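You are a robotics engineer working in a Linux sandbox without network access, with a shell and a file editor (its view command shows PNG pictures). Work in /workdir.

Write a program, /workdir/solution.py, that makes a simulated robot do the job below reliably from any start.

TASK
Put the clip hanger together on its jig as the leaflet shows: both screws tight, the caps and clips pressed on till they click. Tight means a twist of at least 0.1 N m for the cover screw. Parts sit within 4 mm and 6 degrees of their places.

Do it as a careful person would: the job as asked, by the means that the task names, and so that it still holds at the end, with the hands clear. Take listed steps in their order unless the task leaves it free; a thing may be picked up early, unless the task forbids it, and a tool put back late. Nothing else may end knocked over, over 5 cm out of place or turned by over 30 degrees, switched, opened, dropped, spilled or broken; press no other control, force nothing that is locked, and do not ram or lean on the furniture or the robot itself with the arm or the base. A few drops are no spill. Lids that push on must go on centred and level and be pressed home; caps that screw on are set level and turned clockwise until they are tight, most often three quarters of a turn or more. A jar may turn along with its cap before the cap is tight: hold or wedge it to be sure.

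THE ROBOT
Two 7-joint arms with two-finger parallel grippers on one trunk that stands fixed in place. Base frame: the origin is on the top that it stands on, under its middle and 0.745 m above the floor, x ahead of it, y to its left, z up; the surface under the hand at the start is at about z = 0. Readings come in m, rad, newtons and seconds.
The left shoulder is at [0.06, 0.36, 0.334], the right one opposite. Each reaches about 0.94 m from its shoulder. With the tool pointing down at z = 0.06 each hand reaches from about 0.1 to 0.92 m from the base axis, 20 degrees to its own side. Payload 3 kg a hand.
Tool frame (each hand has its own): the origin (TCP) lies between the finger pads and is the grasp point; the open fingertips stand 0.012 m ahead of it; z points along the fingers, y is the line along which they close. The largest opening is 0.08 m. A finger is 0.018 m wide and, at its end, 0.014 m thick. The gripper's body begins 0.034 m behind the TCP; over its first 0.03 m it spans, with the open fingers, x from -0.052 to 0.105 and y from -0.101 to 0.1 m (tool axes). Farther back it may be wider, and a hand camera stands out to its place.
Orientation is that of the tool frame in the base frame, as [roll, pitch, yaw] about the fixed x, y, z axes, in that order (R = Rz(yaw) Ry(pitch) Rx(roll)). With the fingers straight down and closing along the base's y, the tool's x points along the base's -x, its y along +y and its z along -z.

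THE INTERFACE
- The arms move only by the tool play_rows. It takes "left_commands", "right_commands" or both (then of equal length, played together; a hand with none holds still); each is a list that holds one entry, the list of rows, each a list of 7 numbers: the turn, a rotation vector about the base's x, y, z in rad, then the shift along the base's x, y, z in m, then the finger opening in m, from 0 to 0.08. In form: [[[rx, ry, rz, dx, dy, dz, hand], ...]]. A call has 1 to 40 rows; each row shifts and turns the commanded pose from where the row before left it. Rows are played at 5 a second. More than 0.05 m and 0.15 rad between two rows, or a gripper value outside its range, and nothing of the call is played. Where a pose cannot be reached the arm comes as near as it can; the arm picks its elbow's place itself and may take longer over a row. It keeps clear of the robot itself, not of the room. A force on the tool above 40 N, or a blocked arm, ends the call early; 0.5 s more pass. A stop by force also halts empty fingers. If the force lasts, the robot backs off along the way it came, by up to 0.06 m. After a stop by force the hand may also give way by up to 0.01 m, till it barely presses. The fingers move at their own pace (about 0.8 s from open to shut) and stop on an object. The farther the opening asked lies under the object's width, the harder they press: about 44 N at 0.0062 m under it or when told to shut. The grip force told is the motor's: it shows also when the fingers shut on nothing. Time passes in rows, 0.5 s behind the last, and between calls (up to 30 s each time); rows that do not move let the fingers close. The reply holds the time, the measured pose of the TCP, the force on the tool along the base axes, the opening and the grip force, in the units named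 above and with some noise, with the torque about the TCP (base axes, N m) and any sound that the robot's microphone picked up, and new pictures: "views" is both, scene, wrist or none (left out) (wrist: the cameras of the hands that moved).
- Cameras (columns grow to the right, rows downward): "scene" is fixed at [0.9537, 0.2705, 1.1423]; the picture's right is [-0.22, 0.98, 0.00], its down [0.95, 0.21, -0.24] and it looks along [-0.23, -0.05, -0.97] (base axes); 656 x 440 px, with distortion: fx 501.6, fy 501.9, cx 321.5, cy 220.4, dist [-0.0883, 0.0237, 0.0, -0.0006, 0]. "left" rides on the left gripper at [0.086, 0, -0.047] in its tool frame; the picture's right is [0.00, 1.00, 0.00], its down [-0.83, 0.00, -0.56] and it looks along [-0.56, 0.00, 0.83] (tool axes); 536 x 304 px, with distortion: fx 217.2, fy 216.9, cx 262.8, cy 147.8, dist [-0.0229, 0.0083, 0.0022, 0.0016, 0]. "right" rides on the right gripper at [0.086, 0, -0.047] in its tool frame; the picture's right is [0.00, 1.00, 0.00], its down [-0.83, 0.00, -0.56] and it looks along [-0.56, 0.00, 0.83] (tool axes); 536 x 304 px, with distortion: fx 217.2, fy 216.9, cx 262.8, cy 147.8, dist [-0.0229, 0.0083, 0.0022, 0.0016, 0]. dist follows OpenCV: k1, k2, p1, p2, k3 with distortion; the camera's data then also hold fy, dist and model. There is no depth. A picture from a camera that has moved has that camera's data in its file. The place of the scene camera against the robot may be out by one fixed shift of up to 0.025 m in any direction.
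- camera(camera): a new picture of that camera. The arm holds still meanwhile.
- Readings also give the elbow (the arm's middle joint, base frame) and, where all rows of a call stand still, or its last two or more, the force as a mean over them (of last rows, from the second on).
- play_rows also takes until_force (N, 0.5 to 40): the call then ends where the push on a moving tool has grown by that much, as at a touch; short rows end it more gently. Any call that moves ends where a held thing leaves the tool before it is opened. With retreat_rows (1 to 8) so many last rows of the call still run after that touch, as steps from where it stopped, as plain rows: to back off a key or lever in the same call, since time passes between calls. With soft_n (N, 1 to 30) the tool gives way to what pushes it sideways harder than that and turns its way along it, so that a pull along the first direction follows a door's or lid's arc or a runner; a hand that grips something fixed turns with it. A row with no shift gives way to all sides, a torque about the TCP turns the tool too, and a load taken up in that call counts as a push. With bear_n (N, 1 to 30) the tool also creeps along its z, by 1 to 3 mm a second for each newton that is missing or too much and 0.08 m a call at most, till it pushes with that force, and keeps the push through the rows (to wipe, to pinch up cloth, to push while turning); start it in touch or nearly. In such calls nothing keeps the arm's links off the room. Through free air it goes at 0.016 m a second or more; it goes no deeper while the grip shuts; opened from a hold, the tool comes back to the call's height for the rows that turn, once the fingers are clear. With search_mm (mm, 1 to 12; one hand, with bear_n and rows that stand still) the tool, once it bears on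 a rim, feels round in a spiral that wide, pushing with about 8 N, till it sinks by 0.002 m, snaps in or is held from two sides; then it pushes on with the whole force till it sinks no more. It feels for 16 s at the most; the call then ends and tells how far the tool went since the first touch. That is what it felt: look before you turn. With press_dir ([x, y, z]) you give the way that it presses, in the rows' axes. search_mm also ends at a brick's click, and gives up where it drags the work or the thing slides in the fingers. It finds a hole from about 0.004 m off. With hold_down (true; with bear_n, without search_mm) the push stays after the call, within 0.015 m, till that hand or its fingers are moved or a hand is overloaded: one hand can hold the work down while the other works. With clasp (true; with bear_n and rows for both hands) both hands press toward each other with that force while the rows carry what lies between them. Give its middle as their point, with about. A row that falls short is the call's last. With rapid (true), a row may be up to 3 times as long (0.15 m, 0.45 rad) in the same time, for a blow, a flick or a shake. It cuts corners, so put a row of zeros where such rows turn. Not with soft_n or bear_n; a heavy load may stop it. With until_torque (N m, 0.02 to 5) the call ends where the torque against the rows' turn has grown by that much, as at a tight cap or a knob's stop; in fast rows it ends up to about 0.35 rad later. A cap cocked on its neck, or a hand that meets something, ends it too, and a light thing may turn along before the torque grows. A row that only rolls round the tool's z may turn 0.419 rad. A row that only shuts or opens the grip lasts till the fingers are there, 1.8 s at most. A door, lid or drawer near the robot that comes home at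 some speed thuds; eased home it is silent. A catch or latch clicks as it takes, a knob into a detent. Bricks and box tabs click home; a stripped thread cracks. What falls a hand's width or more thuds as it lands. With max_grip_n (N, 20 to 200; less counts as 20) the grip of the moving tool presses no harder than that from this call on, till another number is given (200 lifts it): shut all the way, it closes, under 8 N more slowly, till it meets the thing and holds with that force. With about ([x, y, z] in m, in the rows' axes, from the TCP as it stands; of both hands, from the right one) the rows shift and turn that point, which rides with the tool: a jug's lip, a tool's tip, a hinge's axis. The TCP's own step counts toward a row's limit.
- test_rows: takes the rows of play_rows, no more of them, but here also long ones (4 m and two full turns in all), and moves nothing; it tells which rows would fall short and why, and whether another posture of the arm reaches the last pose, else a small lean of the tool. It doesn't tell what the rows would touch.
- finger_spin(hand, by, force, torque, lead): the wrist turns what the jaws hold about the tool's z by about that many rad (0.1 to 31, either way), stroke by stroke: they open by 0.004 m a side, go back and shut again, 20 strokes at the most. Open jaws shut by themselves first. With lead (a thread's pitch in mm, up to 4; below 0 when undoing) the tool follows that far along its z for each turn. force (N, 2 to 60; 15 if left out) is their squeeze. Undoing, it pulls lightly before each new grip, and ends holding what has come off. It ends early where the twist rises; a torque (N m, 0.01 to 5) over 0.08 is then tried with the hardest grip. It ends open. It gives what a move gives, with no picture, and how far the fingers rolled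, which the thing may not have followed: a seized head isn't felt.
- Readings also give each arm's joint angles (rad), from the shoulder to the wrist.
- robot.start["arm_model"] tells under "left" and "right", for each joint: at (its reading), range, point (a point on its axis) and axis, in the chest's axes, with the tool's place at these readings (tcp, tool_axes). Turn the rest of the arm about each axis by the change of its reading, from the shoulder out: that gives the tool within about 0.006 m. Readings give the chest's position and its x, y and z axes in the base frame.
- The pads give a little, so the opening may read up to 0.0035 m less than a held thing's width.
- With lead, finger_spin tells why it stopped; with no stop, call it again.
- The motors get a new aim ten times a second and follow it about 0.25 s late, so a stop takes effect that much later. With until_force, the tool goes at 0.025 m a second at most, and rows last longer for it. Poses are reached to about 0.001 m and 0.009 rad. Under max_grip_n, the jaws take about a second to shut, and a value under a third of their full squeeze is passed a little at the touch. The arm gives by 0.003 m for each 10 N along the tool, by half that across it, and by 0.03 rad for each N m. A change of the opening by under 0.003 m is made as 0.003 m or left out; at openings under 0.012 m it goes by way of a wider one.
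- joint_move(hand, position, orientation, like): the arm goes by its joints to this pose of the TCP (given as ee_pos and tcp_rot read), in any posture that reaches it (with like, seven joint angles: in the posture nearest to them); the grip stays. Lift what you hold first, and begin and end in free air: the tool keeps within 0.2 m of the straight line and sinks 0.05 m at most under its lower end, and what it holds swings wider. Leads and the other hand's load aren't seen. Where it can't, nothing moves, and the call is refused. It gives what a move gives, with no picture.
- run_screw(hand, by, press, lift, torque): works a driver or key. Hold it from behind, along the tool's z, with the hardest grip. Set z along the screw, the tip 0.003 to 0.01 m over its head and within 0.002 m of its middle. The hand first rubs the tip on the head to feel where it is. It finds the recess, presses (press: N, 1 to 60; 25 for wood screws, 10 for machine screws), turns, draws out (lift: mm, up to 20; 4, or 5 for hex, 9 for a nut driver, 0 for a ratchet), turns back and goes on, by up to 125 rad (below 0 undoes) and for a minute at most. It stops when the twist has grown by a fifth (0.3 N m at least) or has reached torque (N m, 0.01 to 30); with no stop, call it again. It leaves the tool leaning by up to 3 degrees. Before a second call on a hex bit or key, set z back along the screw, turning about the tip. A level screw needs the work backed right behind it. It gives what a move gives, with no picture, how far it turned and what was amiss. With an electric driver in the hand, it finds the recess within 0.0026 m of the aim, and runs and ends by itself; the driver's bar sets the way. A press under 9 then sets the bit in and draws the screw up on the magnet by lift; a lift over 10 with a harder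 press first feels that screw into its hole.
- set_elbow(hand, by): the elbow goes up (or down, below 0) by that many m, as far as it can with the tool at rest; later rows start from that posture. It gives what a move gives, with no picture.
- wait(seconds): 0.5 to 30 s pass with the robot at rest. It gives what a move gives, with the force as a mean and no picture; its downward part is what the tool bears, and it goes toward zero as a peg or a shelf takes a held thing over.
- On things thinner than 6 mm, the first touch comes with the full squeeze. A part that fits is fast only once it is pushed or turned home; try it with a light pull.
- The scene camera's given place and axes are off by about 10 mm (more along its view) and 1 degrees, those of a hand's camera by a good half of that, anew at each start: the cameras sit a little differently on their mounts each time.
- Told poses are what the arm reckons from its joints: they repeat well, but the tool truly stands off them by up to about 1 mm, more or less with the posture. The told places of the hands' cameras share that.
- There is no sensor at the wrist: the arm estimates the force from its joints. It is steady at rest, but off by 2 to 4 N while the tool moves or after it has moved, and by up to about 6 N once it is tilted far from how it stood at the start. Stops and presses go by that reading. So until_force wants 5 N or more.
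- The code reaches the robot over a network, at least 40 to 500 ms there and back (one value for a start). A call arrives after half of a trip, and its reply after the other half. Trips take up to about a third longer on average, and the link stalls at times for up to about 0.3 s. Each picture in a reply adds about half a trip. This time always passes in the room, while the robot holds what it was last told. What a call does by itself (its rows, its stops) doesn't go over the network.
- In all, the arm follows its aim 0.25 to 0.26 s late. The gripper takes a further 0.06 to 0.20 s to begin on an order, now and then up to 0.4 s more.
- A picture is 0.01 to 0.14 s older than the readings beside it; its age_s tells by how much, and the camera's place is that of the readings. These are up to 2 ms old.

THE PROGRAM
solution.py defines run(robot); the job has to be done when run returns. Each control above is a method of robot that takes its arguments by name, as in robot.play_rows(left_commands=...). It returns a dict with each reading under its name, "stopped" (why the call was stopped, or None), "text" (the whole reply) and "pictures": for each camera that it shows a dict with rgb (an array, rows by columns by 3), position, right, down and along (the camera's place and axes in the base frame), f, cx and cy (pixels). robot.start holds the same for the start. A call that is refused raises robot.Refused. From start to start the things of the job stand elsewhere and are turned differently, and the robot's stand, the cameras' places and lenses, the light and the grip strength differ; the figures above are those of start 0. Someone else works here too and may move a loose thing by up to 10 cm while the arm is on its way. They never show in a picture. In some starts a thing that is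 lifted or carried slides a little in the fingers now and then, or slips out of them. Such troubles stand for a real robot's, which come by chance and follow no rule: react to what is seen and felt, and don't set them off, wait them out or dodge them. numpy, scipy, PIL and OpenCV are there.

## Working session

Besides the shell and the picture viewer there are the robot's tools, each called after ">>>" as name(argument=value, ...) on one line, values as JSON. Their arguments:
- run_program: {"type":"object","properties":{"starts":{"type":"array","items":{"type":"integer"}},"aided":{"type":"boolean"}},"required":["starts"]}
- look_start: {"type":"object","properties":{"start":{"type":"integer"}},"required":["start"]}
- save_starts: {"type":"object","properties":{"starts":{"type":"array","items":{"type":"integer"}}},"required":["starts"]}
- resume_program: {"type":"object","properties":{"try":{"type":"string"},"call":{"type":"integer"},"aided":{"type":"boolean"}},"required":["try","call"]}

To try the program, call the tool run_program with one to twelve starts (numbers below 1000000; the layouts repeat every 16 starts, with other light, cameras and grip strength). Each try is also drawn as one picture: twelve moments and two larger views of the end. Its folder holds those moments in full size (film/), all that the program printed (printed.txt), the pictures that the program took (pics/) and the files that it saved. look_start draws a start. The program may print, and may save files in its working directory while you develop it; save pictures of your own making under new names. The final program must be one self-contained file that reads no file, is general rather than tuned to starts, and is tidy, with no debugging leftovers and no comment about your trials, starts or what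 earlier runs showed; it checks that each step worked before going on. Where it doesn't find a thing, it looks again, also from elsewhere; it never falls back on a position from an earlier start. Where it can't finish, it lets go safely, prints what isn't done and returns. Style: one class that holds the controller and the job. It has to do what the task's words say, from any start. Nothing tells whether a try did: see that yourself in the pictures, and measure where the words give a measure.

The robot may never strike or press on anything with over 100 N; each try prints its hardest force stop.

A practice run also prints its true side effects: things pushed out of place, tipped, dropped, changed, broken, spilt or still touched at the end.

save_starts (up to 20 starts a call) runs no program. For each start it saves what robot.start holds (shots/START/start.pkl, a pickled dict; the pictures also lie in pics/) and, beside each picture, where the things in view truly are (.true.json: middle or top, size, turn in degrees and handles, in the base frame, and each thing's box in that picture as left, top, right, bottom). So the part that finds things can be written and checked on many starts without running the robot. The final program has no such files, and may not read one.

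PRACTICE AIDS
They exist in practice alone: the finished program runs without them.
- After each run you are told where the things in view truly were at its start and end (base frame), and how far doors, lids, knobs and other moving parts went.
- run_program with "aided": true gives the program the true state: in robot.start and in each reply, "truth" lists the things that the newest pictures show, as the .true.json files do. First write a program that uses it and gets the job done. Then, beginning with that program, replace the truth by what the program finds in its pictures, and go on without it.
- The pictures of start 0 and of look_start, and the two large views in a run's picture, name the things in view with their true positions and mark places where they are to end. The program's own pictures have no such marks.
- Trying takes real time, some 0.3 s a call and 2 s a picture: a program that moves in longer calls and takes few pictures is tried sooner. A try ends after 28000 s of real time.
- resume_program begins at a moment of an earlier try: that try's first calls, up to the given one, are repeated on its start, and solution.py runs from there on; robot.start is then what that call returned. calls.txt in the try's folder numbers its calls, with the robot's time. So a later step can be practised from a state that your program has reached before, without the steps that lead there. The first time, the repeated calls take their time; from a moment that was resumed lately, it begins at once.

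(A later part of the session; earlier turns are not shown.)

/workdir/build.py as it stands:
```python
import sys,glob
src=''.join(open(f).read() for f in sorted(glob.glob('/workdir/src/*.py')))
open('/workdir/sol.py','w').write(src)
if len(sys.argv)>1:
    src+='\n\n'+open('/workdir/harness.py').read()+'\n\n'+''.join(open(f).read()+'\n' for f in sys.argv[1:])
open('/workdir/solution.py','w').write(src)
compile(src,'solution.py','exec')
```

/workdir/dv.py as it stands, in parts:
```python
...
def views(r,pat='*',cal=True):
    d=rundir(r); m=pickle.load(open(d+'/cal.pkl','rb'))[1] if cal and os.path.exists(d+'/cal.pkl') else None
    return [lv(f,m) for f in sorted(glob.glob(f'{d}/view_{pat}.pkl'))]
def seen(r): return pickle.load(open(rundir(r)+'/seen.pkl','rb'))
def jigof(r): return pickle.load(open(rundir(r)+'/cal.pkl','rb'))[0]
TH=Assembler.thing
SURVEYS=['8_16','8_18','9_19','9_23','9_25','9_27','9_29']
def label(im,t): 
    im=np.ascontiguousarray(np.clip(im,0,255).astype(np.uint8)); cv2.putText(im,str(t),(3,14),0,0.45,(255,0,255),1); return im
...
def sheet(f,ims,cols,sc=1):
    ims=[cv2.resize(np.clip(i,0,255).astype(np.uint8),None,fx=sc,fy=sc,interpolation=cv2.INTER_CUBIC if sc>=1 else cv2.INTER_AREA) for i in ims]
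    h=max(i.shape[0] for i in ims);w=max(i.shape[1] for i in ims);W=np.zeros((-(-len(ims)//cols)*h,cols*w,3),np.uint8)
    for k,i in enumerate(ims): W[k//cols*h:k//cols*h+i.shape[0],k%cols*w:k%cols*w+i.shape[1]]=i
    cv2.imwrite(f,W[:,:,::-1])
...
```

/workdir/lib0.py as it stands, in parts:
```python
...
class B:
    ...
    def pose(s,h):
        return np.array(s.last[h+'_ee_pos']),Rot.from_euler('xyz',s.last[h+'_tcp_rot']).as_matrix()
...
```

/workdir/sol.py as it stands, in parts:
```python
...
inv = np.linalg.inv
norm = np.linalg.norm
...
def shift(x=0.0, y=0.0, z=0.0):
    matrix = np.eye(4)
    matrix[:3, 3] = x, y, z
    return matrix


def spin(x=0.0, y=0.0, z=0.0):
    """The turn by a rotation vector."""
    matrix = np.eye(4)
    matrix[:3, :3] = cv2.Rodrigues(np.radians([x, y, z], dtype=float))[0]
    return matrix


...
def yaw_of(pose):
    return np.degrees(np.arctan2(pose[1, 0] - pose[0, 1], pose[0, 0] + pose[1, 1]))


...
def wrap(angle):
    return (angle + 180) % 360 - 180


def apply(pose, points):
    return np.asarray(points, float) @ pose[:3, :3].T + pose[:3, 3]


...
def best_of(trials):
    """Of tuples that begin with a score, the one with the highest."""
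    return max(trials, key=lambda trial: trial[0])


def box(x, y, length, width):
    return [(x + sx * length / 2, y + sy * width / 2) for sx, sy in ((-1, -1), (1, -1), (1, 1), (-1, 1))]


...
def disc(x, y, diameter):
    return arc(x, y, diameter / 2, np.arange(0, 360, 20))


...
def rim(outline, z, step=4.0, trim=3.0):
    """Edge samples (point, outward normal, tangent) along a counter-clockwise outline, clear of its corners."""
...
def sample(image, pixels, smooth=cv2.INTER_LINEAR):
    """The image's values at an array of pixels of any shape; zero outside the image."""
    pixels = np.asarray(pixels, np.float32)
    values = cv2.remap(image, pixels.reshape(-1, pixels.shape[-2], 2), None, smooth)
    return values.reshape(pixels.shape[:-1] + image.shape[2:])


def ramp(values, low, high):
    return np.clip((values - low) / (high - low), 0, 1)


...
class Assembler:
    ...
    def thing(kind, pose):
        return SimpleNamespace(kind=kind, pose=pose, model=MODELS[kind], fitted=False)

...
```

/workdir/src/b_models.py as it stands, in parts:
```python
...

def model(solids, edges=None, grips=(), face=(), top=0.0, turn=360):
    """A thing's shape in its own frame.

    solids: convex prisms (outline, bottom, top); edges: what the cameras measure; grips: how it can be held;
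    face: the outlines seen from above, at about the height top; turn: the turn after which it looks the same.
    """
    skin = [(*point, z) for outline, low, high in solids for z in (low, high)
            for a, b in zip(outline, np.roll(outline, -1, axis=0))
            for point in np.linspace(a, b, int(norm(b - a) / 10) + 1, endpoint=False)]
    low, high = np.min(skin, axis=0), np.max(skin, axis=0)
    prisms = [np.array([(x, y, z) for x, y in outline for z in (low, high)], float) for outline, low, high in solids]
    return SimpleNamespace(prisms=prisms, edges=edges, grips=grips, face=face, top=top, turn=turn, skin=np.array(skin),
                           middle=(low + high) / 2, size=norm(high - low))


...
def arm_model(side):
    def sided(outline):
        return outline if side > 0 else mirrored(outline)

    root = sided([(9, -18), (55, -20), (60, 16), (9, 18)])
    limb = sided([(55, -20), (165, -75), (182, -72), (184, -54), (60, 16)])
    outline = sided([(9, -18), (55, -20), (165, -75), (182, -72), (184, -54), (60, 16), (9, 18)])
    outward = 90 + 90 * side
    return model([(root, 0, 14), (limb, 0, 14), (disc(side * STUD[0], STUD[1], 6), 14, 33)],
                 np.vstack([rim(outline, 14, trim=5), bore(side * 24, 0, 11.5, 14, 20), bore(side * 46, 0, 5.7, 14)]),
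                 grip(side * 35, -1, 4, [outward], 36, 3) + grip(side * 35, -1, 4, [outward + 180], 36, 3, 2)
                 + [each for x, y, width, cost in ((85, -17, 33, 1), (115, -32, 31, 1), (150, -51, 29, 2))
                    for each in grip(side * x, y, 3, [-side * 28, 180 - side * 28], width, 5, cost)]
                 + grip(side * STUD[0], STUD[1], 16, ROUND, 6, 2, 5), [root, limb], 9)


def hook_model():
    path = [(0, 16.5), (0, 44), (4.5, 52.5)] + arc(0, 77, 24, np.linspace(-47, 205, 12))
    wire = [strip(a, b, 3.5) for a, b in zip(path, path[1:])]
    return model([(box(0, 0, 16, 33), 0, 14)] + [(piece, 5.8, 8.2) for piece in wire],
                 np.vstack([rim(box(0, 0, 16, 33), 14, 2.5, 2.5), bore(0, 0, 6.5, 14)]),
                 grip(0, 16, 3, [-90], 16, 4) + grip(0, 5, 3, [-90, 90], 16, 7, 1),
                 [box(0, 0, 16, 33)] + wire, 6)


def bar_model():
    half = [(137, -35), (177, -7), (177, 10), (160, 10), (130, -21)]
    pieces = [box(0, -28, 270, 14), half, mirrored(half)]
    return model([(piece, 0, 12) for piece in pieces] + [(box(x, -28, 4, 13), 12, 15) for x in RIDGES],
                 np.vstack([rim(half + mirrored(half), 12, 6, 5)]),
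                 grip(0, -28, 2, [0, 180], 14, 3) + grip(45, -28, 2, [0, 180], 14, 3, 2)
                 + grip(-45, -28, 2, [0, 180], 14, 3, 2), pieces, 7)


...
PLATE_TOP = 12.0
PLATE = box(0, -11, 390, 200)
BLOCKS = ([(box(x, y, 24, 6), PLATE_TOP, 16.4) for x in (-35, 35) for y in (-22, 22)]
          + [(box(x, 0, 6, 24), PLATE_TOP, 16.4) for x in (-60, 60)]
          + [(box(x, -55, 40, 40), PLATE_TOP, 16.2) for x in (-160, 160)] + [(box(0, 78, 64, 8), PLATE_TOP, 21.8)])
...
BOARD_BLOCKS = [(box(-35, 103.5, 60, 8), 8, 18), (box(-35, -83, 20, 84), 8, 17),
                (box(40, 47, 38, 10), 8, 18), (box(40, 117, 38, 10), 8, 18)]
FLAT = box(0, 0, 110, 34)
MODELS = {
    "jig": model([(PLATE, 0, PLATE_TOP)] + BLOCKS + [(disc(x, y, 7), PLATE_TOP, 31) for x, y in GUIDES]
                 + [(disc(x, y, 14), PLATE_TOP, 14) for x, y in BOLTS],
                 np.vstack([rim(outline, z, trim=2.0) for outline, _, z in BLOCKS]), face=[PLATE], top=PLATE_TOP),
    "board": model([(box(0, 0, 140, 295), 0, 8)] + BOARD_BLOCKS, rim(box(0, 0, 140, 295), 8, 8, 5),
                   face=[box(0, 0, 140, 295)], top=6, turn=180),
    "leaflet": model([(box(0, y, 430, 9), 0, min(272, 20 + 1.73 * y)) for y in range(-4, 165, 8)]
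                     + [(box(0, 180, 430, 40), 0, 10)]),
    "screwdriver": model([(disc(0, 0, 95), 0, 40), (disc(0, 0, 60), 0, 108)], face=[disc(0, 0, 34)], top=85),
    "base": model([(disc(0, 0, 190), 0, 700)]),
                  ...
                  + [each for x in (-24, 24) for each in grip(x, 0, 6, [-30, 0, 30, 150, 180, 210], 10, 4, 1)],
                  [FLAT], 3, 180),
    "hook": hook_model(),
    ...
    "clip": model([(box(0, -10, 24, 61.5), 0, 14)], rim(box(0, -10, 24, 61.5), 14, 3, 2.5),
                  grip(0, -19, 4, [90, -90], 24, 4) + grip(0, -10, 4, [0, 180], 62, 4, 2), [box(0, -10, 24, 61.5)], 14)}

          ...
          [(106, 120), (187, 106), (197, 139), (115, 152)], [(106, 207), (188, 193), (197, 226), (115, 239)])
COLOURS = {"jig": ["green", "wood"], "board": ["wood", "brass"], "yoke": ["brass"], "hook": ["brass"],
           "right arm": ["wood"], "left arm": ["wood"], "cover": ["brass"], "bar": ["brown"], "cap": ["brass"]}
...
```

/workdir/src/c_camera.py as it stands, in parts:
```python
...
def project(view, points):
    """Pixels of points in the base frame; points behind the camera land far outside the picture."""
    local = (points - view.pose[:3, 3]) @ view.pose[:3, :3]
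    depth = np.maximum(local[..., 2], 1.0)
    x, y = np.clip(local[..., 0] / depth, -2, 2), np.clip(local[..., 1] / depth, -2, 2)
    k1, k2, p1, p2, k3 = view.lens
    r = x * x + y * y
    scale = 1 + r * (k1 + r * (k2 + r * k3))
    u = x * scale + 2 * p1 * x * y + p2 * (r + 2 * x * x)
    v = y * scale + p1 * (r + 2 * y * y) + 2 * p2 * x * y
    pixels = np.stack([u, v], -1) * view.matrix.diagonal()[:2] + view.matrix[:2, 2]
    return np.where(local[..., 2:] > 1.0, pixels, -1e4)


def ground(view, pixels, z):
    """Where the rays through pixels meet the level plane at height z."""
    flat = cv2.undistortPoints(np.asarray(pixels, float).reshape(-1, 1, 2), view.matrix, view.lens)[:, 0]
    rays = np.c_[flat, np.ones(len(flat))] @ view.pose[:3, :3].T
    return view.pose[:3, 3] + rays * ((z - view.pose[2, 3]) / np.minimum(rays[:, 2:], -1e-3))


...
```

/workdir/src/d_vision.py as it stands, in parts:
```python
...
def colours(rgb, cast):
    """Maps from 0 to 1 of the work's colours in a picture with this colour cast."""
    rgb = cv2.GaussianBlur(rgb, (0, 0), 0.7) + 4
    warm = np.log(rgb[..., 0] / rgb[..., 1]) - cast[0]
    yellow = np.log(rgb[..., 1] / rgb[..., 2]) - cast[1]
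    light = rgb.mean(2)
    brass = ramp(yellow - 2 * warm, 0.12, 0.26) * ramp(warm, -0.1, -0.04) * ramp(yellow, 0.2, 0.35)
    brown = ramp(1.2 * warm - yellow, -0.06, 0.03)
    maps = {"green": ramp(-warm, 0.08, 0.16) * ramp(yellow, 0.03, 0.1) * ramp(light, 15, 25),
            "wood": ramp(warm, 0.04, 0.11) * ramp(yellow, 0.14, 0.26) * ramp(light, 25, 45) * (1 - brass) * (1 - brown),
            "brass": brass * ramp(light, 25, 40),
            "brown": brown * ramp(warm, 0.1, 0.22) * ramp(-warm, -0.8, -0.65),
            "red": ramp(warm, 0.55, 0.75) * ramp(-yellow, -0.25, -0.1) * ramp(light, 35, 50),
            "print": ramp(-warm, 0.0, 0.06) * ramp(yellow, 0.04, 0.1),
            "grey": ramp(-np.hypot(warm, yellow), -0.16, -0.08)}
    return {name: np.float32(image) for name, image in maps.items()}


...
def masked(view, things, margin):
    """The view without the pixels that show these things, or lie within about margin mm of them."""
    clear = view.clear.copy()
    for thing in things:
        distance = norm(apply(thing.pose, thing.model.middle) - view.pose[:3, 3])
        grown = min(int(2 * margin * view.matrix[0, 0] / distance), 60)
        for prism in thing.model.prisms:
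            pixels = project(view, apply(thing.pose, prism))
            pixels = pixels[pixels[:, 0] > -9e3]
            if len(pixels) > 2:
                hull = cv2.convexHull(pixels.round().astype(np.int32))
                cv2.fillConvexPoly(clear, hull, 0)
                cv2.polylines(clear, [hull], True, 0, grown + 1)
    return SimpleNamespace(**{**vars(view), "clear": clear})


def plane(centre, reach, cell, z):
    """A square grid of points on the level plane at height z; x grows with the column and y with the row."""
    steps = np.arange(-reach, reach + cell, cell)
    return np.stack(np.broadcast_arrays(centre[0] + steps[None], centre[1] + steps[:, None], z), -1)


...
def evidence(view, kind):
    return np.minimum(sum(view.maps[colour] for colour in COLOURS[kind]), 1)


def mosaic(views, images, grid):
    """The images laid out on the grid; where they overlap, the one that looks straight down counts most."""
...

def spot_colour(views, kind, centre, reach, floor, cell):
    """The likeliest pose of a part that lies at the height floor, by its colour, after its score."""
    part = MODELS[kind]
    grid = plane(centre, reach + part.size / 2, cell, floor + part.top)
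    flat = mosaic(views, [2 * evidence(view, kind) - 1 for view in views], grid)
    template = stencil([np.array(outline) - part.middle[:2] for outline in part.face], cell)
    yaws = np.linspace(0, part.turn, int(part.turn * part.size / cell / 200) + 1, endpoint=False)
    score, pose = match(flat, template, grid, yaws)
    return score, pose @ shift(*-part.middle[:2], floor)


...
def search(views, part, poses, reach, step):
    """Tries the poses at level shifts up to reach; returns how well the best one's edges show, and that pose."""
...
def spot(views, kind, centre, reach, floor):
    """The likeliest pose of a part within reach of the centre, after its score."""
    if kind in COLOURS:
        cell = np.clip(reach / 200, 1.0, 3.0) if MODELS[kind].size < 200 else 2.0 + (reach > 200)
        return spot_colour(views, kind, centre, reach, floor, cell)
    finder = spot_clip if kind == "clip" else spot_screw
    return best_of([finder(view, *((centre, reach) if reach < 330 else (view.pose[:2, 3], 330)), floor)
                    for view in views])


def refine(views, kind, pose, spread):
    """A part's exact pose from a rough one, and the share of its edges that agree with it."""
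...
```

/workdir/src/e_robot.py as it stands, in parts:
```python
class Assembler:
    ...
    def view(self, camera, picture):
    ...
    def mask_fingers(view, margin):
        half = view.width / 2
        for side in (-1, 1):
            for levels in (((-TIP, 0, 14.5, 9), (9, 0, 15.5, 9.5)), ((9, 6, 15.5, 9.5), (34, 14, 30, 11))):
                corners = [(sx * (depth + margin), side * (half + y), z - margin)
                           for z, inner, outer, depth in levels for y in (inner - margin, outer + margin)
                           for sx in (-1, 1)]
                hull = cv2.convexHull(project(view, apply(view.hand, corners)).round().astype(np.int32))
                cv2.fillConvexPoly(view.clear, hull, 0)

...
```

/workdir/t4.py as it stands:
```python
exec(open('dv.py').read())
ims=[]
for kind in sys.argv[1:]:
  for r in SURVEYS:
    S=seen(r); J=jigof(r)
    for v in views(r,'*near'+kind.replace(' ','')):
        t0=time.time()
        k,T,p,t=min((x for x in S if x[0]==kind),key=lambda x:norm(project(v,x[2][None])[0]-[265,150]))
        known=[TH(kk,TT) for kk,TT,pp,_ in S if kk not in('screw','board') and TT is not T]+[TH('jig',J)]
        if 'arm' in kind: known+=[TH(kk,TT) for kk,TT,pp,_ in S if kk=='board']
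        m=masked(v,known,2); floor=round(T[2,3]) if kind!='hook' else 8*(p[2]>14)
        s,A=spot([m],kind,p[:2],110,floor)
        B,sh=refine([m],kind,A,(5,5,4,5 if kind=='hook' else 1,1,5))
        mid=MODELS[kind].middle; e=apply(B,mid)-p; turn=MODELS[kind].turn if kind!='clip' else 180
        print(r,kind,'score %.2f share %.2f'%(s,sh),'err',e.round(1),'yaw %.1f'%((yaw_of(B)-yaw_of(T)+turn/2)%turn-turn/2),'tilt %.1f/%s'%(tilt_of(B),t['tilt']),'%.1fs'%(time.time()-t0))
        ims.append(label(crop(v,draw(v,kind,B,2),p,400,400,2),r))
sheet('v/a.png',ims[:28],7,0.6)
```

View /workdir/v/a.png

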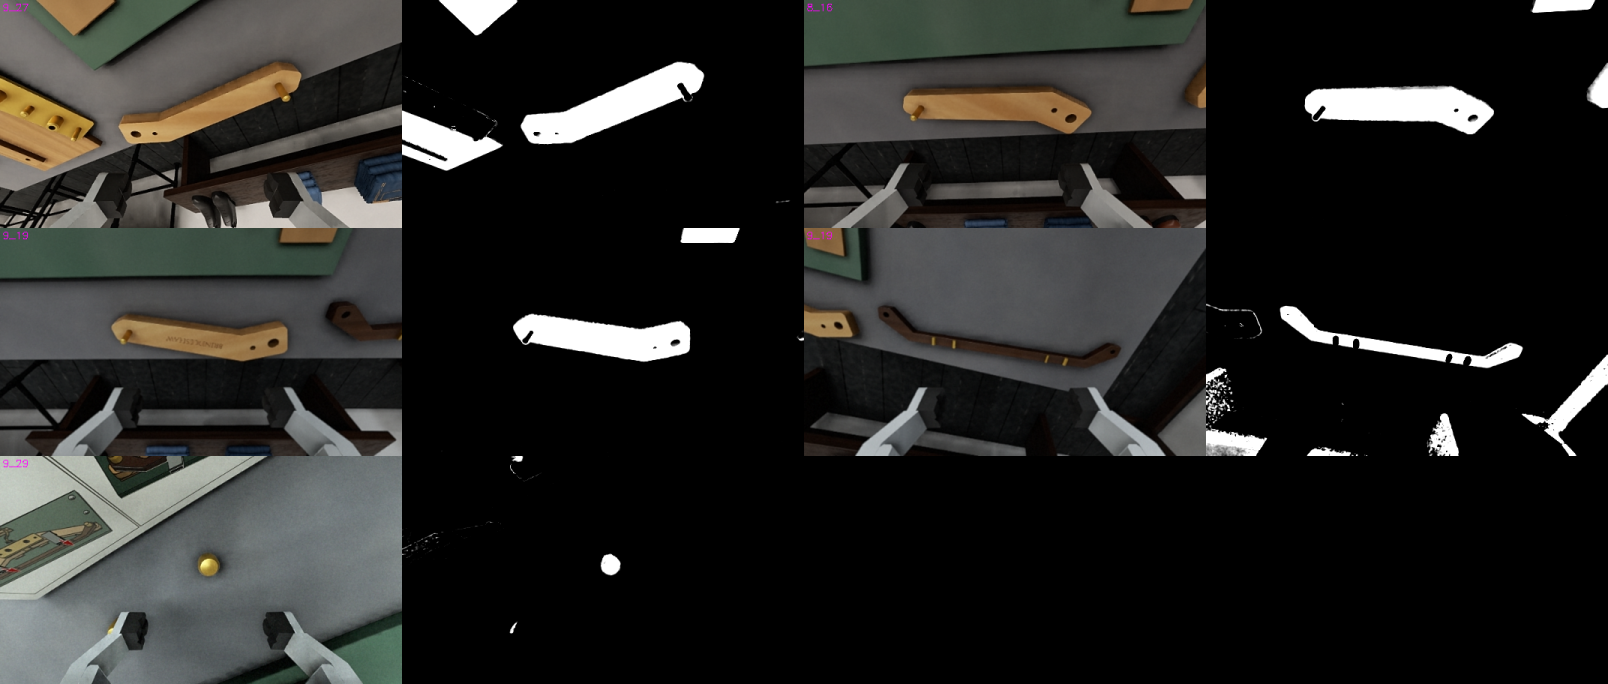

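```bash
cd /workdir && python3 - <<'E'
s=open('src/c_camera.py').read()
a=s.index('    x, y = np.clip(local'); b=s.index('    return np.where(local')
s=s[:a]+'''    flat = local[..., :2] / depth[..., None]
    inner = flat / np.maximum(norm(flat, axis=-1, keepdims=True) / 1.5, 1)
    x, y = inner[..., 0], inner[..., 1]
    k1, k2, p1, p2, k3 = view.lens
    r = x * x + y * y
    scale = r * (k1 + r * (k2 + r * k3))
    bend = x * scale + 2 * p1 * x * y + p2 * (r + 2 * x * x), y * scale + p1 * (r + 2 * y * y) + 2 * p2 * x * y
    pixels = (flat + np.stack(bend, -1)) * view.matrix.diagonal()[:2] + view.matrix[:2, 2]
'''+s[b:]
s=s.replace('''def ground(view''','''def shadow(view, prism):
    """The outline in the picture of that part of a convex body which lies in front of the camera."""
    depth = (prism - view.pose[:3, 3]) @ view.pose[:3, 2] - 5
    front, back = np.flatnonzero(depth > 0), np.flatnonzero(depth <= 0)
    cuts = [prism[a] + (prism[b] - prism[a]) * depth[a] / (depth[a] - depth[b]) for a in front for b in back]
    if not len(front):
        return np.full((1, 1, 2), -999, np.int32)
    return cv2.convexHull(project(view, np.vstack([prism[front]] + cuts)).round().astype(np.int32))


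def ground(view''')
open('src/c_camera.py','w').write(s)
s=open('src/d_vision.py').read()
a=s.index('            pixels = project(view, apply(thing.pose, prism))'); b=s.index('    return SimpleNamespace(**{**vars(view)')
s=s[:a]+'''            hull = shadow(view, apply(thing.pose, prism))
            cv2.fillConvexPoly(clear, hull, 0)
            cv2.polylines(clear, [hull], True, 0, grown + 1)
'''+s[b:]
s=s.replace('''    grid = plane(centre, reach + part.size / 2, cell, floor + part.top)
    flat = mosaic(views, [2 * evidence(view, kind) - 1 for view in views], grid)
''','''    images = [2 * evidence(view, kind) - 1 for view in views]
    grid = plane(centre, reach + part.size / 2, cell, floor)
    flat = np.minimum(*(mosaic(views, images, grid + (0, 0, z)) for z in part.levels))
''').replace('cell, floor + part.top)','cell, floor + part.levels[1])')
open('src/d_vision.py','w').write(s)
s=open('src/b_models.py').read()
s=s.replace('face=(), top=0.0, turn=360','face=(), levels=(0, 0), turn=360').replace('at about the height top; turn: the turn after which it looks the same.','which it has between the two levels; turn: its symmetry.')
s=s.replace('face=face, top=top, turn=turn, skin=np.array(skin),\n                           middle','face=face, levels=levels, turn=turn,\n                           skin=np.array(skin), middle')
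for a,b in (('[root, limb], 9)','[root, limb], (1, 13))'),('+ wire, 6)','+ wire, (6, 7))'),('pieces, 7)','pieces, (1, 11))'),('top=PLATE_TOP','levels=(PLATE_TOP, PLATE_TOP)'),('top=6,','levels=(2, 8),'),('top=85','levels=(75, 95)'),('[FLAT], 3, 180','[FLAT], (1, 4), 180'),('8, 1)','(3, 11), 1)'),('61.5)], 14)','61.5)], (0, 14))')):
    assert a in s,a; s=s.replace(a,b)
open('src/b_models.py','w').write(s)
s=open('src/e_robot.py').read()
s=s.replace('''                hull = cv2.convexHull(project(view, apply(view.hand, corners)).round().astype(np.int32))
                cv2.fillConvexPoly(view.clear, hull, 0)''','''                cv2.fillConvexPoly(view.clear, shadow(view, apply(view.hand, corners)), 0)''')
open('src/e_robot.py','w').write(s)
E
python3 build.py; sed -i "s/(5,5,4,5 if kind=='hook' else 1,1,5)/(5,5,4,5,1,5) if kind=='hook' else (5,5,.01,.01,.01,5)/" t4.py; python3 t4.py "left arm" "right arm" bar cap clip | cut -c1-80
```

```text
8_16 left arm score 0.89 share 0.98 err [ 1.5  0.1 -0.5] yaw -0.3 tilt 0.0/0 0.4
8_18 left arm score 0.84 share 0.99 err [ 0.2 -0.3 -0.5] yaw -0.3 tilt 0.0/0 0.4
9_19 left arm score 0.92 share 1.00 err [-0.2  0.6 -0.5] yaw -0.6 tilt 0.0/0 0.4
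9_23 left arm score 0.90 share 0.99 err [ 0.5 -0.  -0.5] yaw 0.0 tilt 0.0/0 0.4s
9_25 left arm score 0.91 share 1.00 err [ 0.1  0.1 -0.5] yaw 0.4 tilt 0.0/0 0.5s
9_27 left arm score 0.90 share 0.98 err [ 0.3  0.  -0.5] yaw 0.3 tilt 0.0/0 0.4s
9_29 left arm score 0.91 share 0.97 err [ 0.5 -1.4 -0.5] yaw -0.9 tilt 0.0/0 0.4
8_16 right arm score 0.92 share 1.00 err [ 1.1  0.1 -0.5] yaw 0.3 tilt 0.0/0 0.4
8_18 right arm score 0.91 share 0.94 err [-1.3  0.2 -0.5] yaw 0.4 tilt 0.0/0 0.4
9_19 right arm score 0.93 share 0.98 err [-1.4  0.9  0.5] yaw -0.1 tilt 0.0/0 0.
9_23 right arm score 0.86 share 1.00 err [-0.7  0.6 -0.5] yaw -0.0 tilt 0.0/0 0.
9_25 right arm score 0.90 share 0.99 err [ 0.7  0.7 -0.5] yaw 1.0 tilt 0.0/0 0.4
9_27 right arm score 0.92 share 0.99 err [-0.6  1.  -0.5] yaw -0.5 tilt 0.0/0 0.
9_29 right arm score 0.79 share 0.97 err [ 0.7  0.9 -0.5] yaw -1.3 tilt 0.0/0 0.
8_16 bar score 0.70 share 0.99 err [ 1.2  0.6 -0.5] yaw -0.3 tilt 0.0/0 1.3s
8_18 bar score 0.65 share 0.97 err [0.2 0.1 0.5] yaw -0.2 tilt 0.0/0 1.3s
9_19 bar score 0.79 share 0.77 err [-1.1  0.4  0.5] yaw -0.1 tilt 0.0/0 1.3s
9_23 bar score 0.64 share 0.94 err [-0.8 -0.2 -0.5] yaw -0.1 tilt 0.0/0 1.3s
9_25 bar score 0.59 share 0.93 err [ 2.2  0.8 -0.5] yaw 1.4 tilt 0.0/0 1.3s
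9_27 bar score 0.68 share 0.97 err [-1.6  0.2 -0.5] yaw 0.1 tilt 0.0/0 1.3s
9_29 bar score 0.67 share 0.96 err [ 1.3  0.2 -0.5] yaw -0.5 tilt 0.0/0 1.3s
8_16 cap score 0.81 share 0.58 err [-0.6  1.5 -0. ] yaw -0.0 tilt 0.0/0 0.1s
8_16 cap score 0.79 share 0.47 err [-1.3  0.  -0. ] yaw 0.0 tilt 0.0/0 0.1s
8_18 cap score 0.77 share 0.36 err [-1.9 -0.1 -0. ] yaw -0.3 tilt 0.0/0 0.1s
8_18 cap score 0.80 share 0.41 err [-1.   0.1 -0. ] yaw 0.2 tilt 0.0/0 0.1s
9_19 cap score 0.79 share 0.50 err [ 1.5  0.7 -0. ] yaw -0.1 tilt 0.0/0 0.1s
9_19 cap score 0.92 share 0.39 err [ 1.4  0.2 -0. ] yaw -0.4 tilt 0.0/0 0.1s
9_23 cap score 0.82 share 0.42 err [-0.4  0.9 -0. ] yaw 0.2 tilt 0.0/0 0.1s
9_23 cap score 0.78 share 0.33 err [-2.1 -0.1 -0. ] yaw -0.1 tilt 0.0/0 0.1s
9_25 cap score 0.82 share 0.29 err [ 0.6  0.3 -0. ] yaw 0.4 tilt 0.0/0 0.1s
9_25 cap score 0.88 share 0.72 err [ 1.5  0.6 -0. ] yaw 0.4 tilt 0.0/0 0.1s
9_27 cap score 0.82 share 0.31 err [-0.9 -0.5 -0. ] yaw -0.1 tilt 0.0/0 0.1s
9_27 cap score 0.79 share 0.42 err [-0.2 -1.4 -0. ] yaw -0.3 tilt 0.0/0 0.1s
9_29 cap score 0.76 share 0.36 err [ 2.3  1.  -0. ] yaw 0.4 tilt 0.0/0 0.1s
9_29 cap score 0.74 share 0.41 err [ 1.7  0.6 -0. ] yaw 0.3 tilt 0.0/0 0.1s
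8_16 clip score 0.86 share 1.00 err [ 1.6  1.  -0. ] yaw 0.4 tilt 0.0/0 0.1s
8_16 clip score 0.83 share 0.98 err [ 0.1 -0.  -0. ] yaw -0.1 tilt 0.0/0 0.1s
8_18 clip score 0.86 share 0.92 err [-1.2 -1.6  0. ] yaw 0.2 tilt 0.0/0 0.1s
8_18 clip score 0.85 share 1.00 err [-1.2 -1.6  0. ] yaw 0.4 tilt 0.0/0 0.1s
9_19 clip score 0.85 share 1.00 err [-0.1  0.   0. ] yaw -0.0 tilt 0.0/0 0.1s
9_19 clip score 0.82 share 1.00 err [0.1 1.8 0. ] yaw -0.1 tilt 0.0/0 0.1s
9_23 clip score 0.81 share 0.96 err [ 0.4  0.4 -0. ] yaw 0.7 tilt 0.0/0 0.1s
9_23 clip score 0.78 share 1.00 err [-1.   0.2 -0. ] yaw 0.0 tilt 0.0/0 0.1s
9_25 clip score 0.94 share 1.00 err [ 1.6 -1.4 -0. ] yaw 1.2 tilt 0.0/0 0.1s
9_25 clip score 0.87 share 1.00 err [ 0.7 -0.2  0. ] yaw 0.4 tilt 0.0/0 0.1s
9_27 clip score 0.91 share 1.00 err [-0.7  1.8 -0. ] yaw -0.0 tilt 0.0/0 0.1s
9_27 clip score 0.86 share 0.98 err [-1.7  1.2 -0. ] yaw -0.0 tilt 0.0/0 0.1s
9_29 clip score 0.82 share 1.00 err [ 0.1  1.3 -0. ] yaw -1.0 tilt 0.0/0 0.1s
9_29 clip score 0.81 share 1.00 err [-0.4  1.9 -0. ] yaw -0.5 tilt 0.0/0 0.1s
```

```bash
cd /workdir && cat > t5.py <<'E'
exec(open('dv.py').read())
ims=[]
for r in SURVEYS:
    S=seen(r)
    for v in views(r,'*clip'):
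        k,T,p,t=min((x for x in S if x[0]=='clip'),key=lambda x:norm(project(v,x[2][None])[0]-[265,150]))
        s,A=spot([v],'clip',p[:2],20,0); A,sh=refine([v],'clip',A,(5,5,.01,.01,.01,5))
        if abs(wrap(yaw_of(A)-yaw_of(T)))>90: A=A@shift(0,-20)@spin(z=180)
        d=apply(inv(A),v.pose[:3,3]); sd=np.sign(d[0])
        if abs(d[0])<25: continue
        Z,Y=np.mgrid[22:-8:-0.2,-48:28:0.2]; g=apply(A,np.dstack([0*Y+12*sd,Y,Z])); im=sample(v.rgb,project(v,g),cv2.INTER_CUBIC); im=im*(110/np.median(im))
        ims.append(label(im,'%s %s'%(r[2:],d.round())))
sheet('v/a.png',ims[:20],4,1)
E
python3 t5.py
```

```text
(no output)
```

View /workdir/v/a.png

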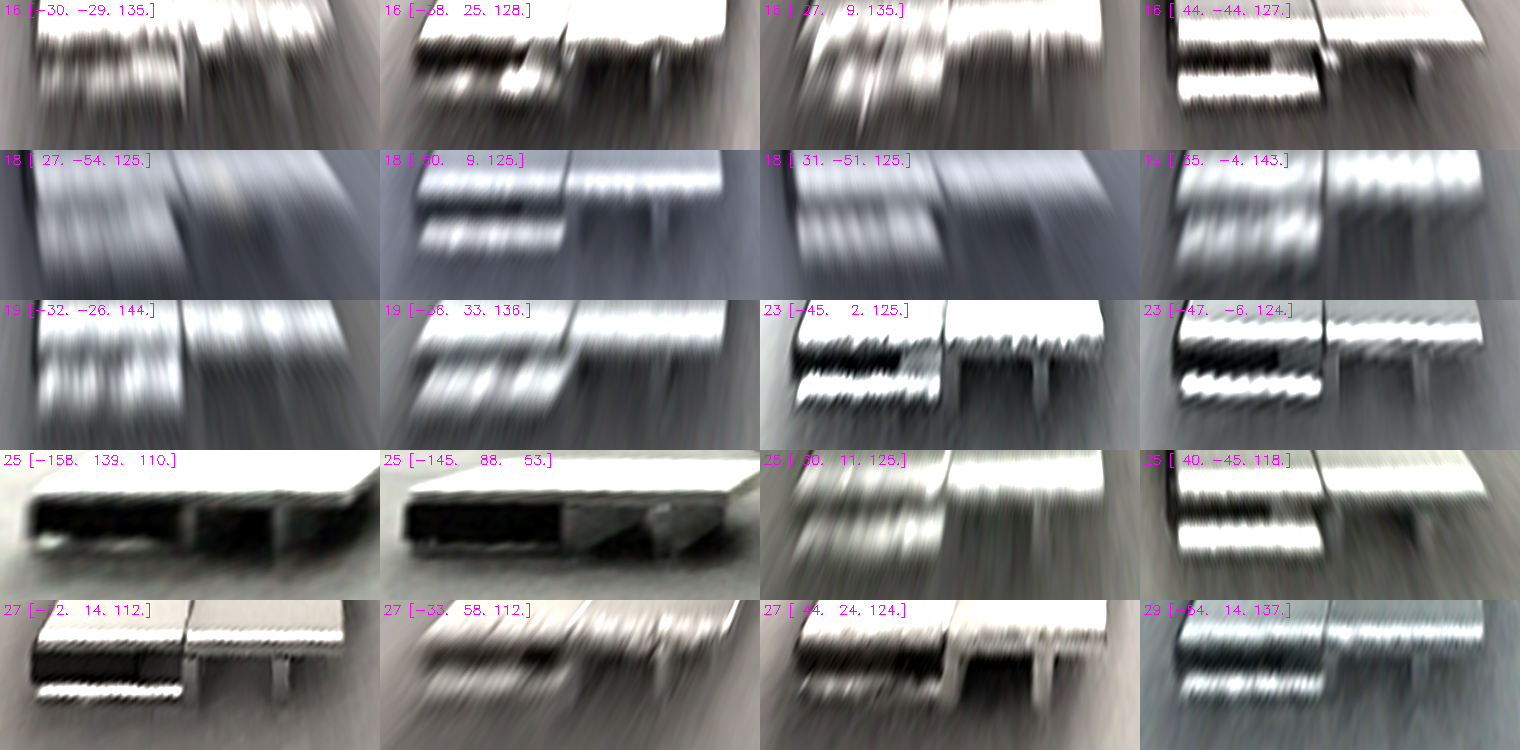

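```bash
cd /workdir && python3 - <<'E'
s=open('src/b_models.py').read()
s=s.replace('def model(solids, edges=None, grips=(), face=(), levels=(0, 0), turn=360):','def model(solids, edges=None, grips=(), colours=(), face=(), levels=(0, 0), turn=360):')
s=s.replace('''    face: the outlines seen from above, which it has between the two levels; turn: its symmetry.''','''    face: the outlines that have its colours from above, between the two levels; turn: its symmetry.''')
s=s.replace('grips=grips, face=face','grips=grips, colours=colours, face=face')
for a,b in (('[root, limb], (1, 13))','["wood"], [root, limb], (1, 13))'),('[box(0, 0, 16, 33)] + wire, (6','["brass"], [box(0, 0, 16, 33)] + wire, (6'),('pieces, (1, 11))','["brown"], pieces, (1, 11))'),
  ('face=[PLATE], levels=(PLATE_TOP, PLATE_TOP)),','(), ["wood"],\n                 [outline for outline, _, _ in BLOCKS], (14, 16)),\n    "plate": model([(PLATE, 0, PLATE_TOP)], None, (), ["green"], [PLATE], (8, PLATE_TOP), 180),'),
  ('rim(box(0, 0, 140, 295), 8, 8, 5),\n                   face=[box(0, 0, 140, 295)], levels=(2, 8), turn=180),','\n                   np.vstack([rim(outline, z) for outline, _, z in BOARD_BLOCKS[:2]]), (), ["wood", "brass"],\n                   [box(0, 0, 140, 295)], (2, 8), 180),'),
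  ('face=[disc(0, 0, 34)], levels=(75, 95))','None, (), ["red"],\n                         [disc(0, 0, 34)], (75, 95), 1)'),
  ('[FLAT], (1, 4), 180','["brass"], [FLAT], (1, 4), 180'),('[disc(0, 0, 16)], (3, 11)','["brass"], [disc(0, 0, 16)], (3, 11)'),('[box(0, -10, 24, 61.5)], (0, 14))','(),\n                  [box(0, -10, 24, 61.5)], (0, 14))')):
    assert a in s,a; s=s.replace(a,b)
a=s.index('COLOURS = '); b=s.index('LYING =')
s=s[:a]+s[b:]
open('src/b_models.py','w').write(s)
s=open('src/d_vision.py').read()
s=s.replace('for colour in COLOURS[kind]','for colour in MODELS[kind].colours').replace('if kind in COLOURS:\n        cell','if MODELS[kind].colours:\n        cell').replace('if kind in COLOURS:','if part.colours:')
s=s.replace('def spot_colour(views, kind, centre, reach, floor, cell):','def spot_colour(views, kind, centre, reach, floor, cell, yaws=None):')
s=s.replace('''    yaws = np.linspace(0, part.turn,''','''    if yaws is None:
        yaws = np.linspace(0, part.turn,''')
s+='''

def patch(view, pose, points):
    """The picture's brightness at points in a thing's frame, and whether nearly all of them are in sight."""
    pixels = project(view, apply(pose, points))
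    return sample(view.rgb, pixels, cv2.INTER_CUBIC).mean(-1).clip(0) + 5, sample(view.clear, pixels).mean() > 0.9


def is_cover(views, pose):
    """Tells the cover from the yoke: it has dark holes where the yoke has its outer pins."""
    depths = []
    for view in views:
        patches = [patch(view, pose, plane((x, 0), 7, 0.5, 4)) for x in (-46, 46)]
        if all(seen for _, seen in patches):
            depths.append((-norm(view.pose[:3, 3] - pose[:3, 3]),
                           np.mean([np.percentile(light, 3) / np.median(light) for light, _ in patches])))
    return best_of(depths)[1] if depths else 1


def jaw_sign(view, pose):
    """Above zero if a clip's side shows the jaw, a dark band over a bright line, where its pose puts it."""
    eye = apply(inv(pose), view.pose[:3, 3])
    rises = []
    for low in (-37, -7):
        face = np.array([[(np.sign(eye[0]) * 12, low + y, z) for y in range(22)] for z in np.arange(12, 0, -0.5)])
        light, seen = patch(view, pose, face)
        profile = np.log(np.median(light, axis=1))
        rises.append((profile - np.minimum.accumulate(profile)).max() if seen else np.nan)
    return np.nan_to_num(rises[0] - rises[1]) if abs(eye[0]) > 12 + eye[2] / 5 else 0
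'''
open('src/d_vision.py','w').write(s)
E
python3 build.py; cat > t5.py <<'E'
exec(open('dv.py').read())
for r in SURVEYS:
    S=seen(r); o=[]; J=jigof(r)
    for v in views(r,'*clip'):
        k,T,p,t=min((x for x in S if x[0]=='clip'),key=lambda x:norm(project(v,x[2][None])[0]-[265,150]))
        s,A=spot([v],'clip',p[:2],20,0); A,sh=refine([v],'clip',A,(5,5,.01,.01,.01,5))
        if abs(wrap(yaw_of(A)-yaw_of(T)))>90: A=A@shift(0,-20)@spin(z=180)
        g,_=patch(v,A,np.array([[(x,y,14) for x in range(-8,9)] for y in np.arange(-14,-5.9,.1)])); g=-14+.1*ndimage.gaussian_filter1d(g.mean(1),4).argmin()
        o.append('%.2f/%.1f'%(jaw_sign(v,A),g))
    V=views(r,'*low'); T={k:T for k,T,p,t in S}
    s,B=spot([masked(v,[TH('jig',J)],3) for v in V],'board',J[:2,3],620,0)
    near=[v for v in V if norm(v.pose[:2,3]-B[:2,3])<250]
    fl=[search(near,MODELS['board'],[B@spin(z=f+d) for d in(-1.5,0,1.5)],6,1.0) for f in(0,180)]; fl.sort(key=lambda f:abs(wrap(yaw_of(f[1])-yaw_of(T['board']))))
    H=[v for q in('*find','*high','*leaf') for v in views(r,q,False)]
    sd=spot(H,'screwdriver',J[:2,3],700,0)
    print(r,o,'cover %.2f yoke %.2f'%(is_cover(V,T['cover']@shift(1,1,-6)),is_cover(V,T['yoke']@shift(1,1,0))),'board %.2f flips %.2f %.2f'%(s,fl[0][0],fl[1][0]),(fl[0][1]-T['board'])[:2,3].round(1),'driver %.2f'%sd[0],(sd[1]-T.get('screwdriver',0))[:2,3].round())
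E
python3 t5.py
```

```text
8_16 ['0.00/-12.0', '1.59/-11.9', '0.00/-11.0', '2.42/-11.2'] cover 0.15 yoke 0.57 board 0.92 flips 0.30 0.10 [-3.6 -0.6] driver 0.53 [-3.  2.]
8_18 ['0.00/-11.2', '0.00/-11.3', '1.20/-11.4', '0.00/-11.2'] cover 0.12 yoke 0.69 board 0.90 flips 0.25 0.14 [1.1 1.3] driver 0.52 [-3.  2.]
9_19 ['0.00/-11.4', '0.00/-11.3', '0.00/-11.5', '0.00/-11.6'] cover 0.30 yoke 0.65 board 0.90 flips 0.37 0.09 [-4.5 -0.5] driver 0.34 [2. 5.]
9_23 ['0.00/-12.2', '2.39/-11.9', '2.65/-11.4', '0.00/-11.6'] cover 0.36 yoke 0.48 board 0.93 flips 0.32 0.14 [-4.  -1.3] driver 0.68 [-10.   7.]
9_25 ['1.51/-11.4', '1.04/-9.4', '0.00/-11.2', '2.33/-11.1'] cover 0.21 yoke 0.64 board 0.91 flips 0.35 0.10 [-0.3  1.9] driver 0.26 [ -69. -154.]
9_27 ['3.38/-11.6', '0.00/-11.5', '0.00/-10.8', '-0.13/-10.9'] cover 0.18 yoke 0.56 board 0.81 flips 0.57 0.13 [0.7 0.9] driver 0.58 [4. 6.]
9_29 ['1.73/-11.4', '0.00/-9.7', '0.00/-11.4', '1.98/-11.5'] cover 0.32 yoke 0.77 board 0.89 flips 0.31 0.11 [-0.8  0.2] driver 0.47 [-2.  5.]
```

```bash
cd /workdir && python3 dv.py 9_25 3 0.9 '*find' '*high' '*leaf' '01[23]_low' '014_low' '015_low'; python3 - <<'E'
exec(open('/workdir/dv.py').read())
print([(k,p.round()) for k,T,p,t in seen('9_25')])
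for r in SURVEYS:
    S=seen(r); T={k:T for k,T,p,t in S}; J=jigof(r)
    H=[v for q in('*find','*high','*leaf','*low') for v in views(r,q,False)]
    print(r,[(v.name[4:],round(s,2),round(norm((A-T.get('screwdriver',0))[:2,3]))) for v in H for s,A in [spot([v],'screwdriver',v.pose[:2,3],450,0)] if s>.25])
E
```

```text
[('yoke', array([ 461., -384.,   20.])), ('hook', array([ 294., -452.,   10.])), ('left arm', array([ 437., -232.,   17.])), ('right arm', array([475., 269.,  17.])), ('cover', array([ 312., -340.,   21.])), ('bar', array([413., 386.,   8.])), ('screw', array([ 374., -428.,   12.])), ('screw', array([ 567., -337.,    4.])), ('cap', array([540., 103.,   8.])), ('clip', array([470., 557.,   7.])), ('cap', array([279., 542.,   8.])), ('board', array([ 380., -401.,    9.])), ('leaflet', array([194., -58., 133.])), ('clip', array([167., 211.,   7.])), ('screwdriver', array([209., 469.,  52.]))]
8_16 [('high', 0.56, 3), ('leaf', 0.29, 31), ('low', 0.25, 311), ('low', 0.61, 5)]
8_18 [('high', 0.55, 3), ('low', 0.3, 2), ('low', 0.25, 1037), ('low', 0.25, 790)]
9_19 [('high', 0.35, 8), ('low', 0.26, 476), ('low', 0.75, 7), ('low', 0.26, 460)]
9_23 [('high', 0.73, 12), ('low', 0.53, 6)]
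9_25 [('low', 0.39, 5), ('low', 0.25, 497), ('low', 0.29, 834)]
9_27 [('high', 0.59, 5), ('low', 0.6, 5)]
9_29 [('high', 0.49, 8), ('leaf', 0.28, 10), ('low', 0.26, 551), ('low', 0.27, 250), ('low', 0.39, 5), ('low', 0.27, 489)]
```

View /workdir/v/a.png

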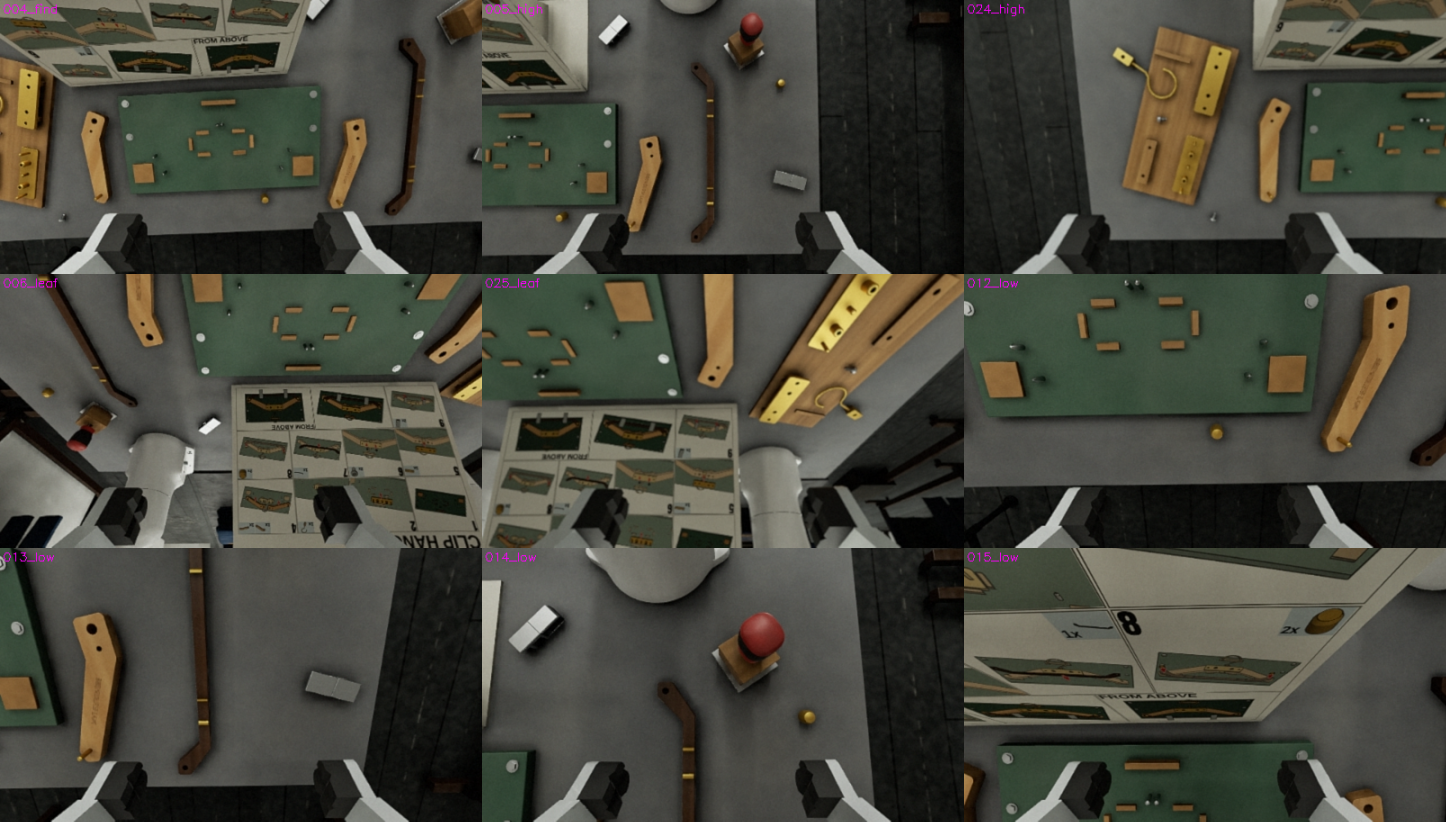

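```bash
cd /workdir && python3 - <<'E'
exec(open('/workdir/dv.py').read())
for r in SURVEYS:
    S=seen(r); T={k:T for k,T,p,t in S}; v=views(r,'*high')[0]
    rgb=cv2.GaussianBlur(v.rgb,(0,0),.7)+4; w=np.log(rgb[...,0]/rgb[...,1])-v.cast[0]; y=np.log(rgb[...,1]/rgb[...,2])-v.cast[1]; l=rgb.mean(2)
    c=project(v,apply(T['screwdriver'],[(0,0,85)]))[0].round().astype(int); sl=np.s_[max(c[1]-16,0):c[1]+16,c[0]-16:c[0]+16]; m=(w[sl]>.45)&(y[sl]<.3)
    pc=lambda a:np.percentile(a,[10,50,90]).round(2)
    pb=project(v,apply(T['bar'],[[(x,-28,12) for x in range(-60,60)]])); 
    print(r,m.sum(),pc(w[sl][m]),pc(y[sl][m]),pc(l[sl][m]),'bar',pc(sample(np.float32(w),pb)),pc(sample(np.float32(y),pb)),pc(sample(np.float32(l),pb)))
E
```

```text
8_16 568 [0.6  0.85 1.  ] [0.04 0.08 0.18] [ 40.05  81.16 116.83] bar [0.38 0.41 0.46] [0.32 0.37 0.43] [38.1  40.27 42.33]
8_18 532 [0.53 0.77 0.9 ] [0.05 0.07 0.2 ] [ 82.99 115.31 153.66] bar [0.33 0.36 0.39] [0.24 0.29 0.32] [64.26 67.29 68.83]
9_19 497 [0.63 0.88 0.99] [0.04 0.08 0.19] [34.67 62.65 92.09] bar [0.36 0.38 0.43] [0.28 0.33 0.37] [37.89 40.11 41.82]
9_23 500 [0.66 0.87 0.95] [0.05 0.07 0.18] [ 63.26  93.21 109.28] bar [0.34 0.38 0.41] [0.28 0.32 0.36] [46.83 49.41 51.32]
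9_25 524 [0.54 0.88 1.09] [0.04 0.1  0.2 ] [ 18.81  61.98 102.38] bar [0.34 0.39 0.44] [0.32 0.39 0.47] [34.58 36.22 38.38]
9_27 513 [0.58 0.82 0.9 ] [0.04 0.07 0.2 ] [ 67.85 109.28 134.07] bar [0.36 0.39 0.42] [0.3  0.33 0.38] [55.41 58.51 61.02]
9_29 465 [0.52 0.77 0.87] [0.05 0.07 0.17] [ 80.27 111.03 143.24] bar [0.28 0.33 0.37] [0.2  0.26 0.29] [62.34 65.53 70.22]
```

```bash
cd /workdir && python3 - <<'E'
s=open('src/d_vision.py').read()
s=s.replace('"red": ramp(warm, 0.55, 0.75) * ramp(-yellow, -0.25, -0.1) * ramp(light, 35, 50)','"red": ramp(warm - yellow, 0.3, 0.45) * ramp(light, 15, 25)')
open('src/d_vision.py','w').write(s)
E
python3 build.py; python3 - <<'E'
exec(open('/workdir/dv.py').read())
for lv_,d in(((75,95),34),((65,100),34),((65,100),38),((70,100),42)):
  MODELS['screwdriver'].levels=lv_; MODELS['screwdriver'].face=[disc(0,0,d)]; print(lv_,d)
  for r in SURVEYS:
    S=seen(r); T={k:T for k,T,p,t in S}; J=jigof(r)
    H=[v for q in('*find','*high','*leaf') for v in views(r,q,False)]
    print('  ',r,[(v.name[4:],round(s,2),round(norm((A-T.get('screwdriver',0))[:2,3]))) for v in H for s,A in [spot([v],'screwdriver',v.pose[:2,3],450,0)] if s>.27])
E
```

```text
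(75, 95) 34
   8_16 [('high', 0.86, 2), ('leaf', 0.34, 27)]
   8_18 [('high', 0.86, 4)]
   9_19 [('high', 0.46, 10), ('leaf', 0.27, 1)]
   9_23 [('high', 0.92, 13)]
   9_25 [('high', 0.65, 6)]
   9_27 [('high', 0.85, 4)]
   9_29 [('high', 0.79, 8), ('leaf', 0.35, 7)]
(65, 100) 34
   8_16 [('high', 0.74, 2), ('leaf', 0.3, 41)]
   8_18 [('high', 0.75, 4), ('leaf', 0.28, 21)]
   9_19 [('high', 0.36, 8), ('leaf', 0.29, 25)]
   9_23 [('high', 0.83, 13)]
   9_25 [('high', 0.45, 1), ('leaf', 0.34, 4)]
   9_27 [('high', 0.73, 4)]
   9_29 [('high', 0.68, 6), ('leaf', 0.31, 19)]
(65, 100) 38
   8_16 [('high', 0.6, 2), ('leaf', 0.3, 43)]
   8_18 [('high', 0.61, 4)]
   9_19 [('high', 0.33, 8)]
   9_23 [('high', 0.68, 12)]
   9_25 [('high', 0.39, 3), ('leaf', 0.27, 3)]
   9_27 [('high', 0.59, 2)]
   9_29 [('high', 0.55, 6), ('leaf', 0.3, 21)]
(70, 100) 42
   8_16 [('high', 0.52, 3), ('leaf', 0.28, 40)]
   8_18 [('high', 0.52, 3)]
   9_19 [('high', 0.3, 8)]
   9_23 [('high', 0.58, 13)]
   9_25 [('high', 0.36, 3)]
   9_27 [('high', 0.53, 2)]
   9_29 [('high', 0.47, 4)]
```

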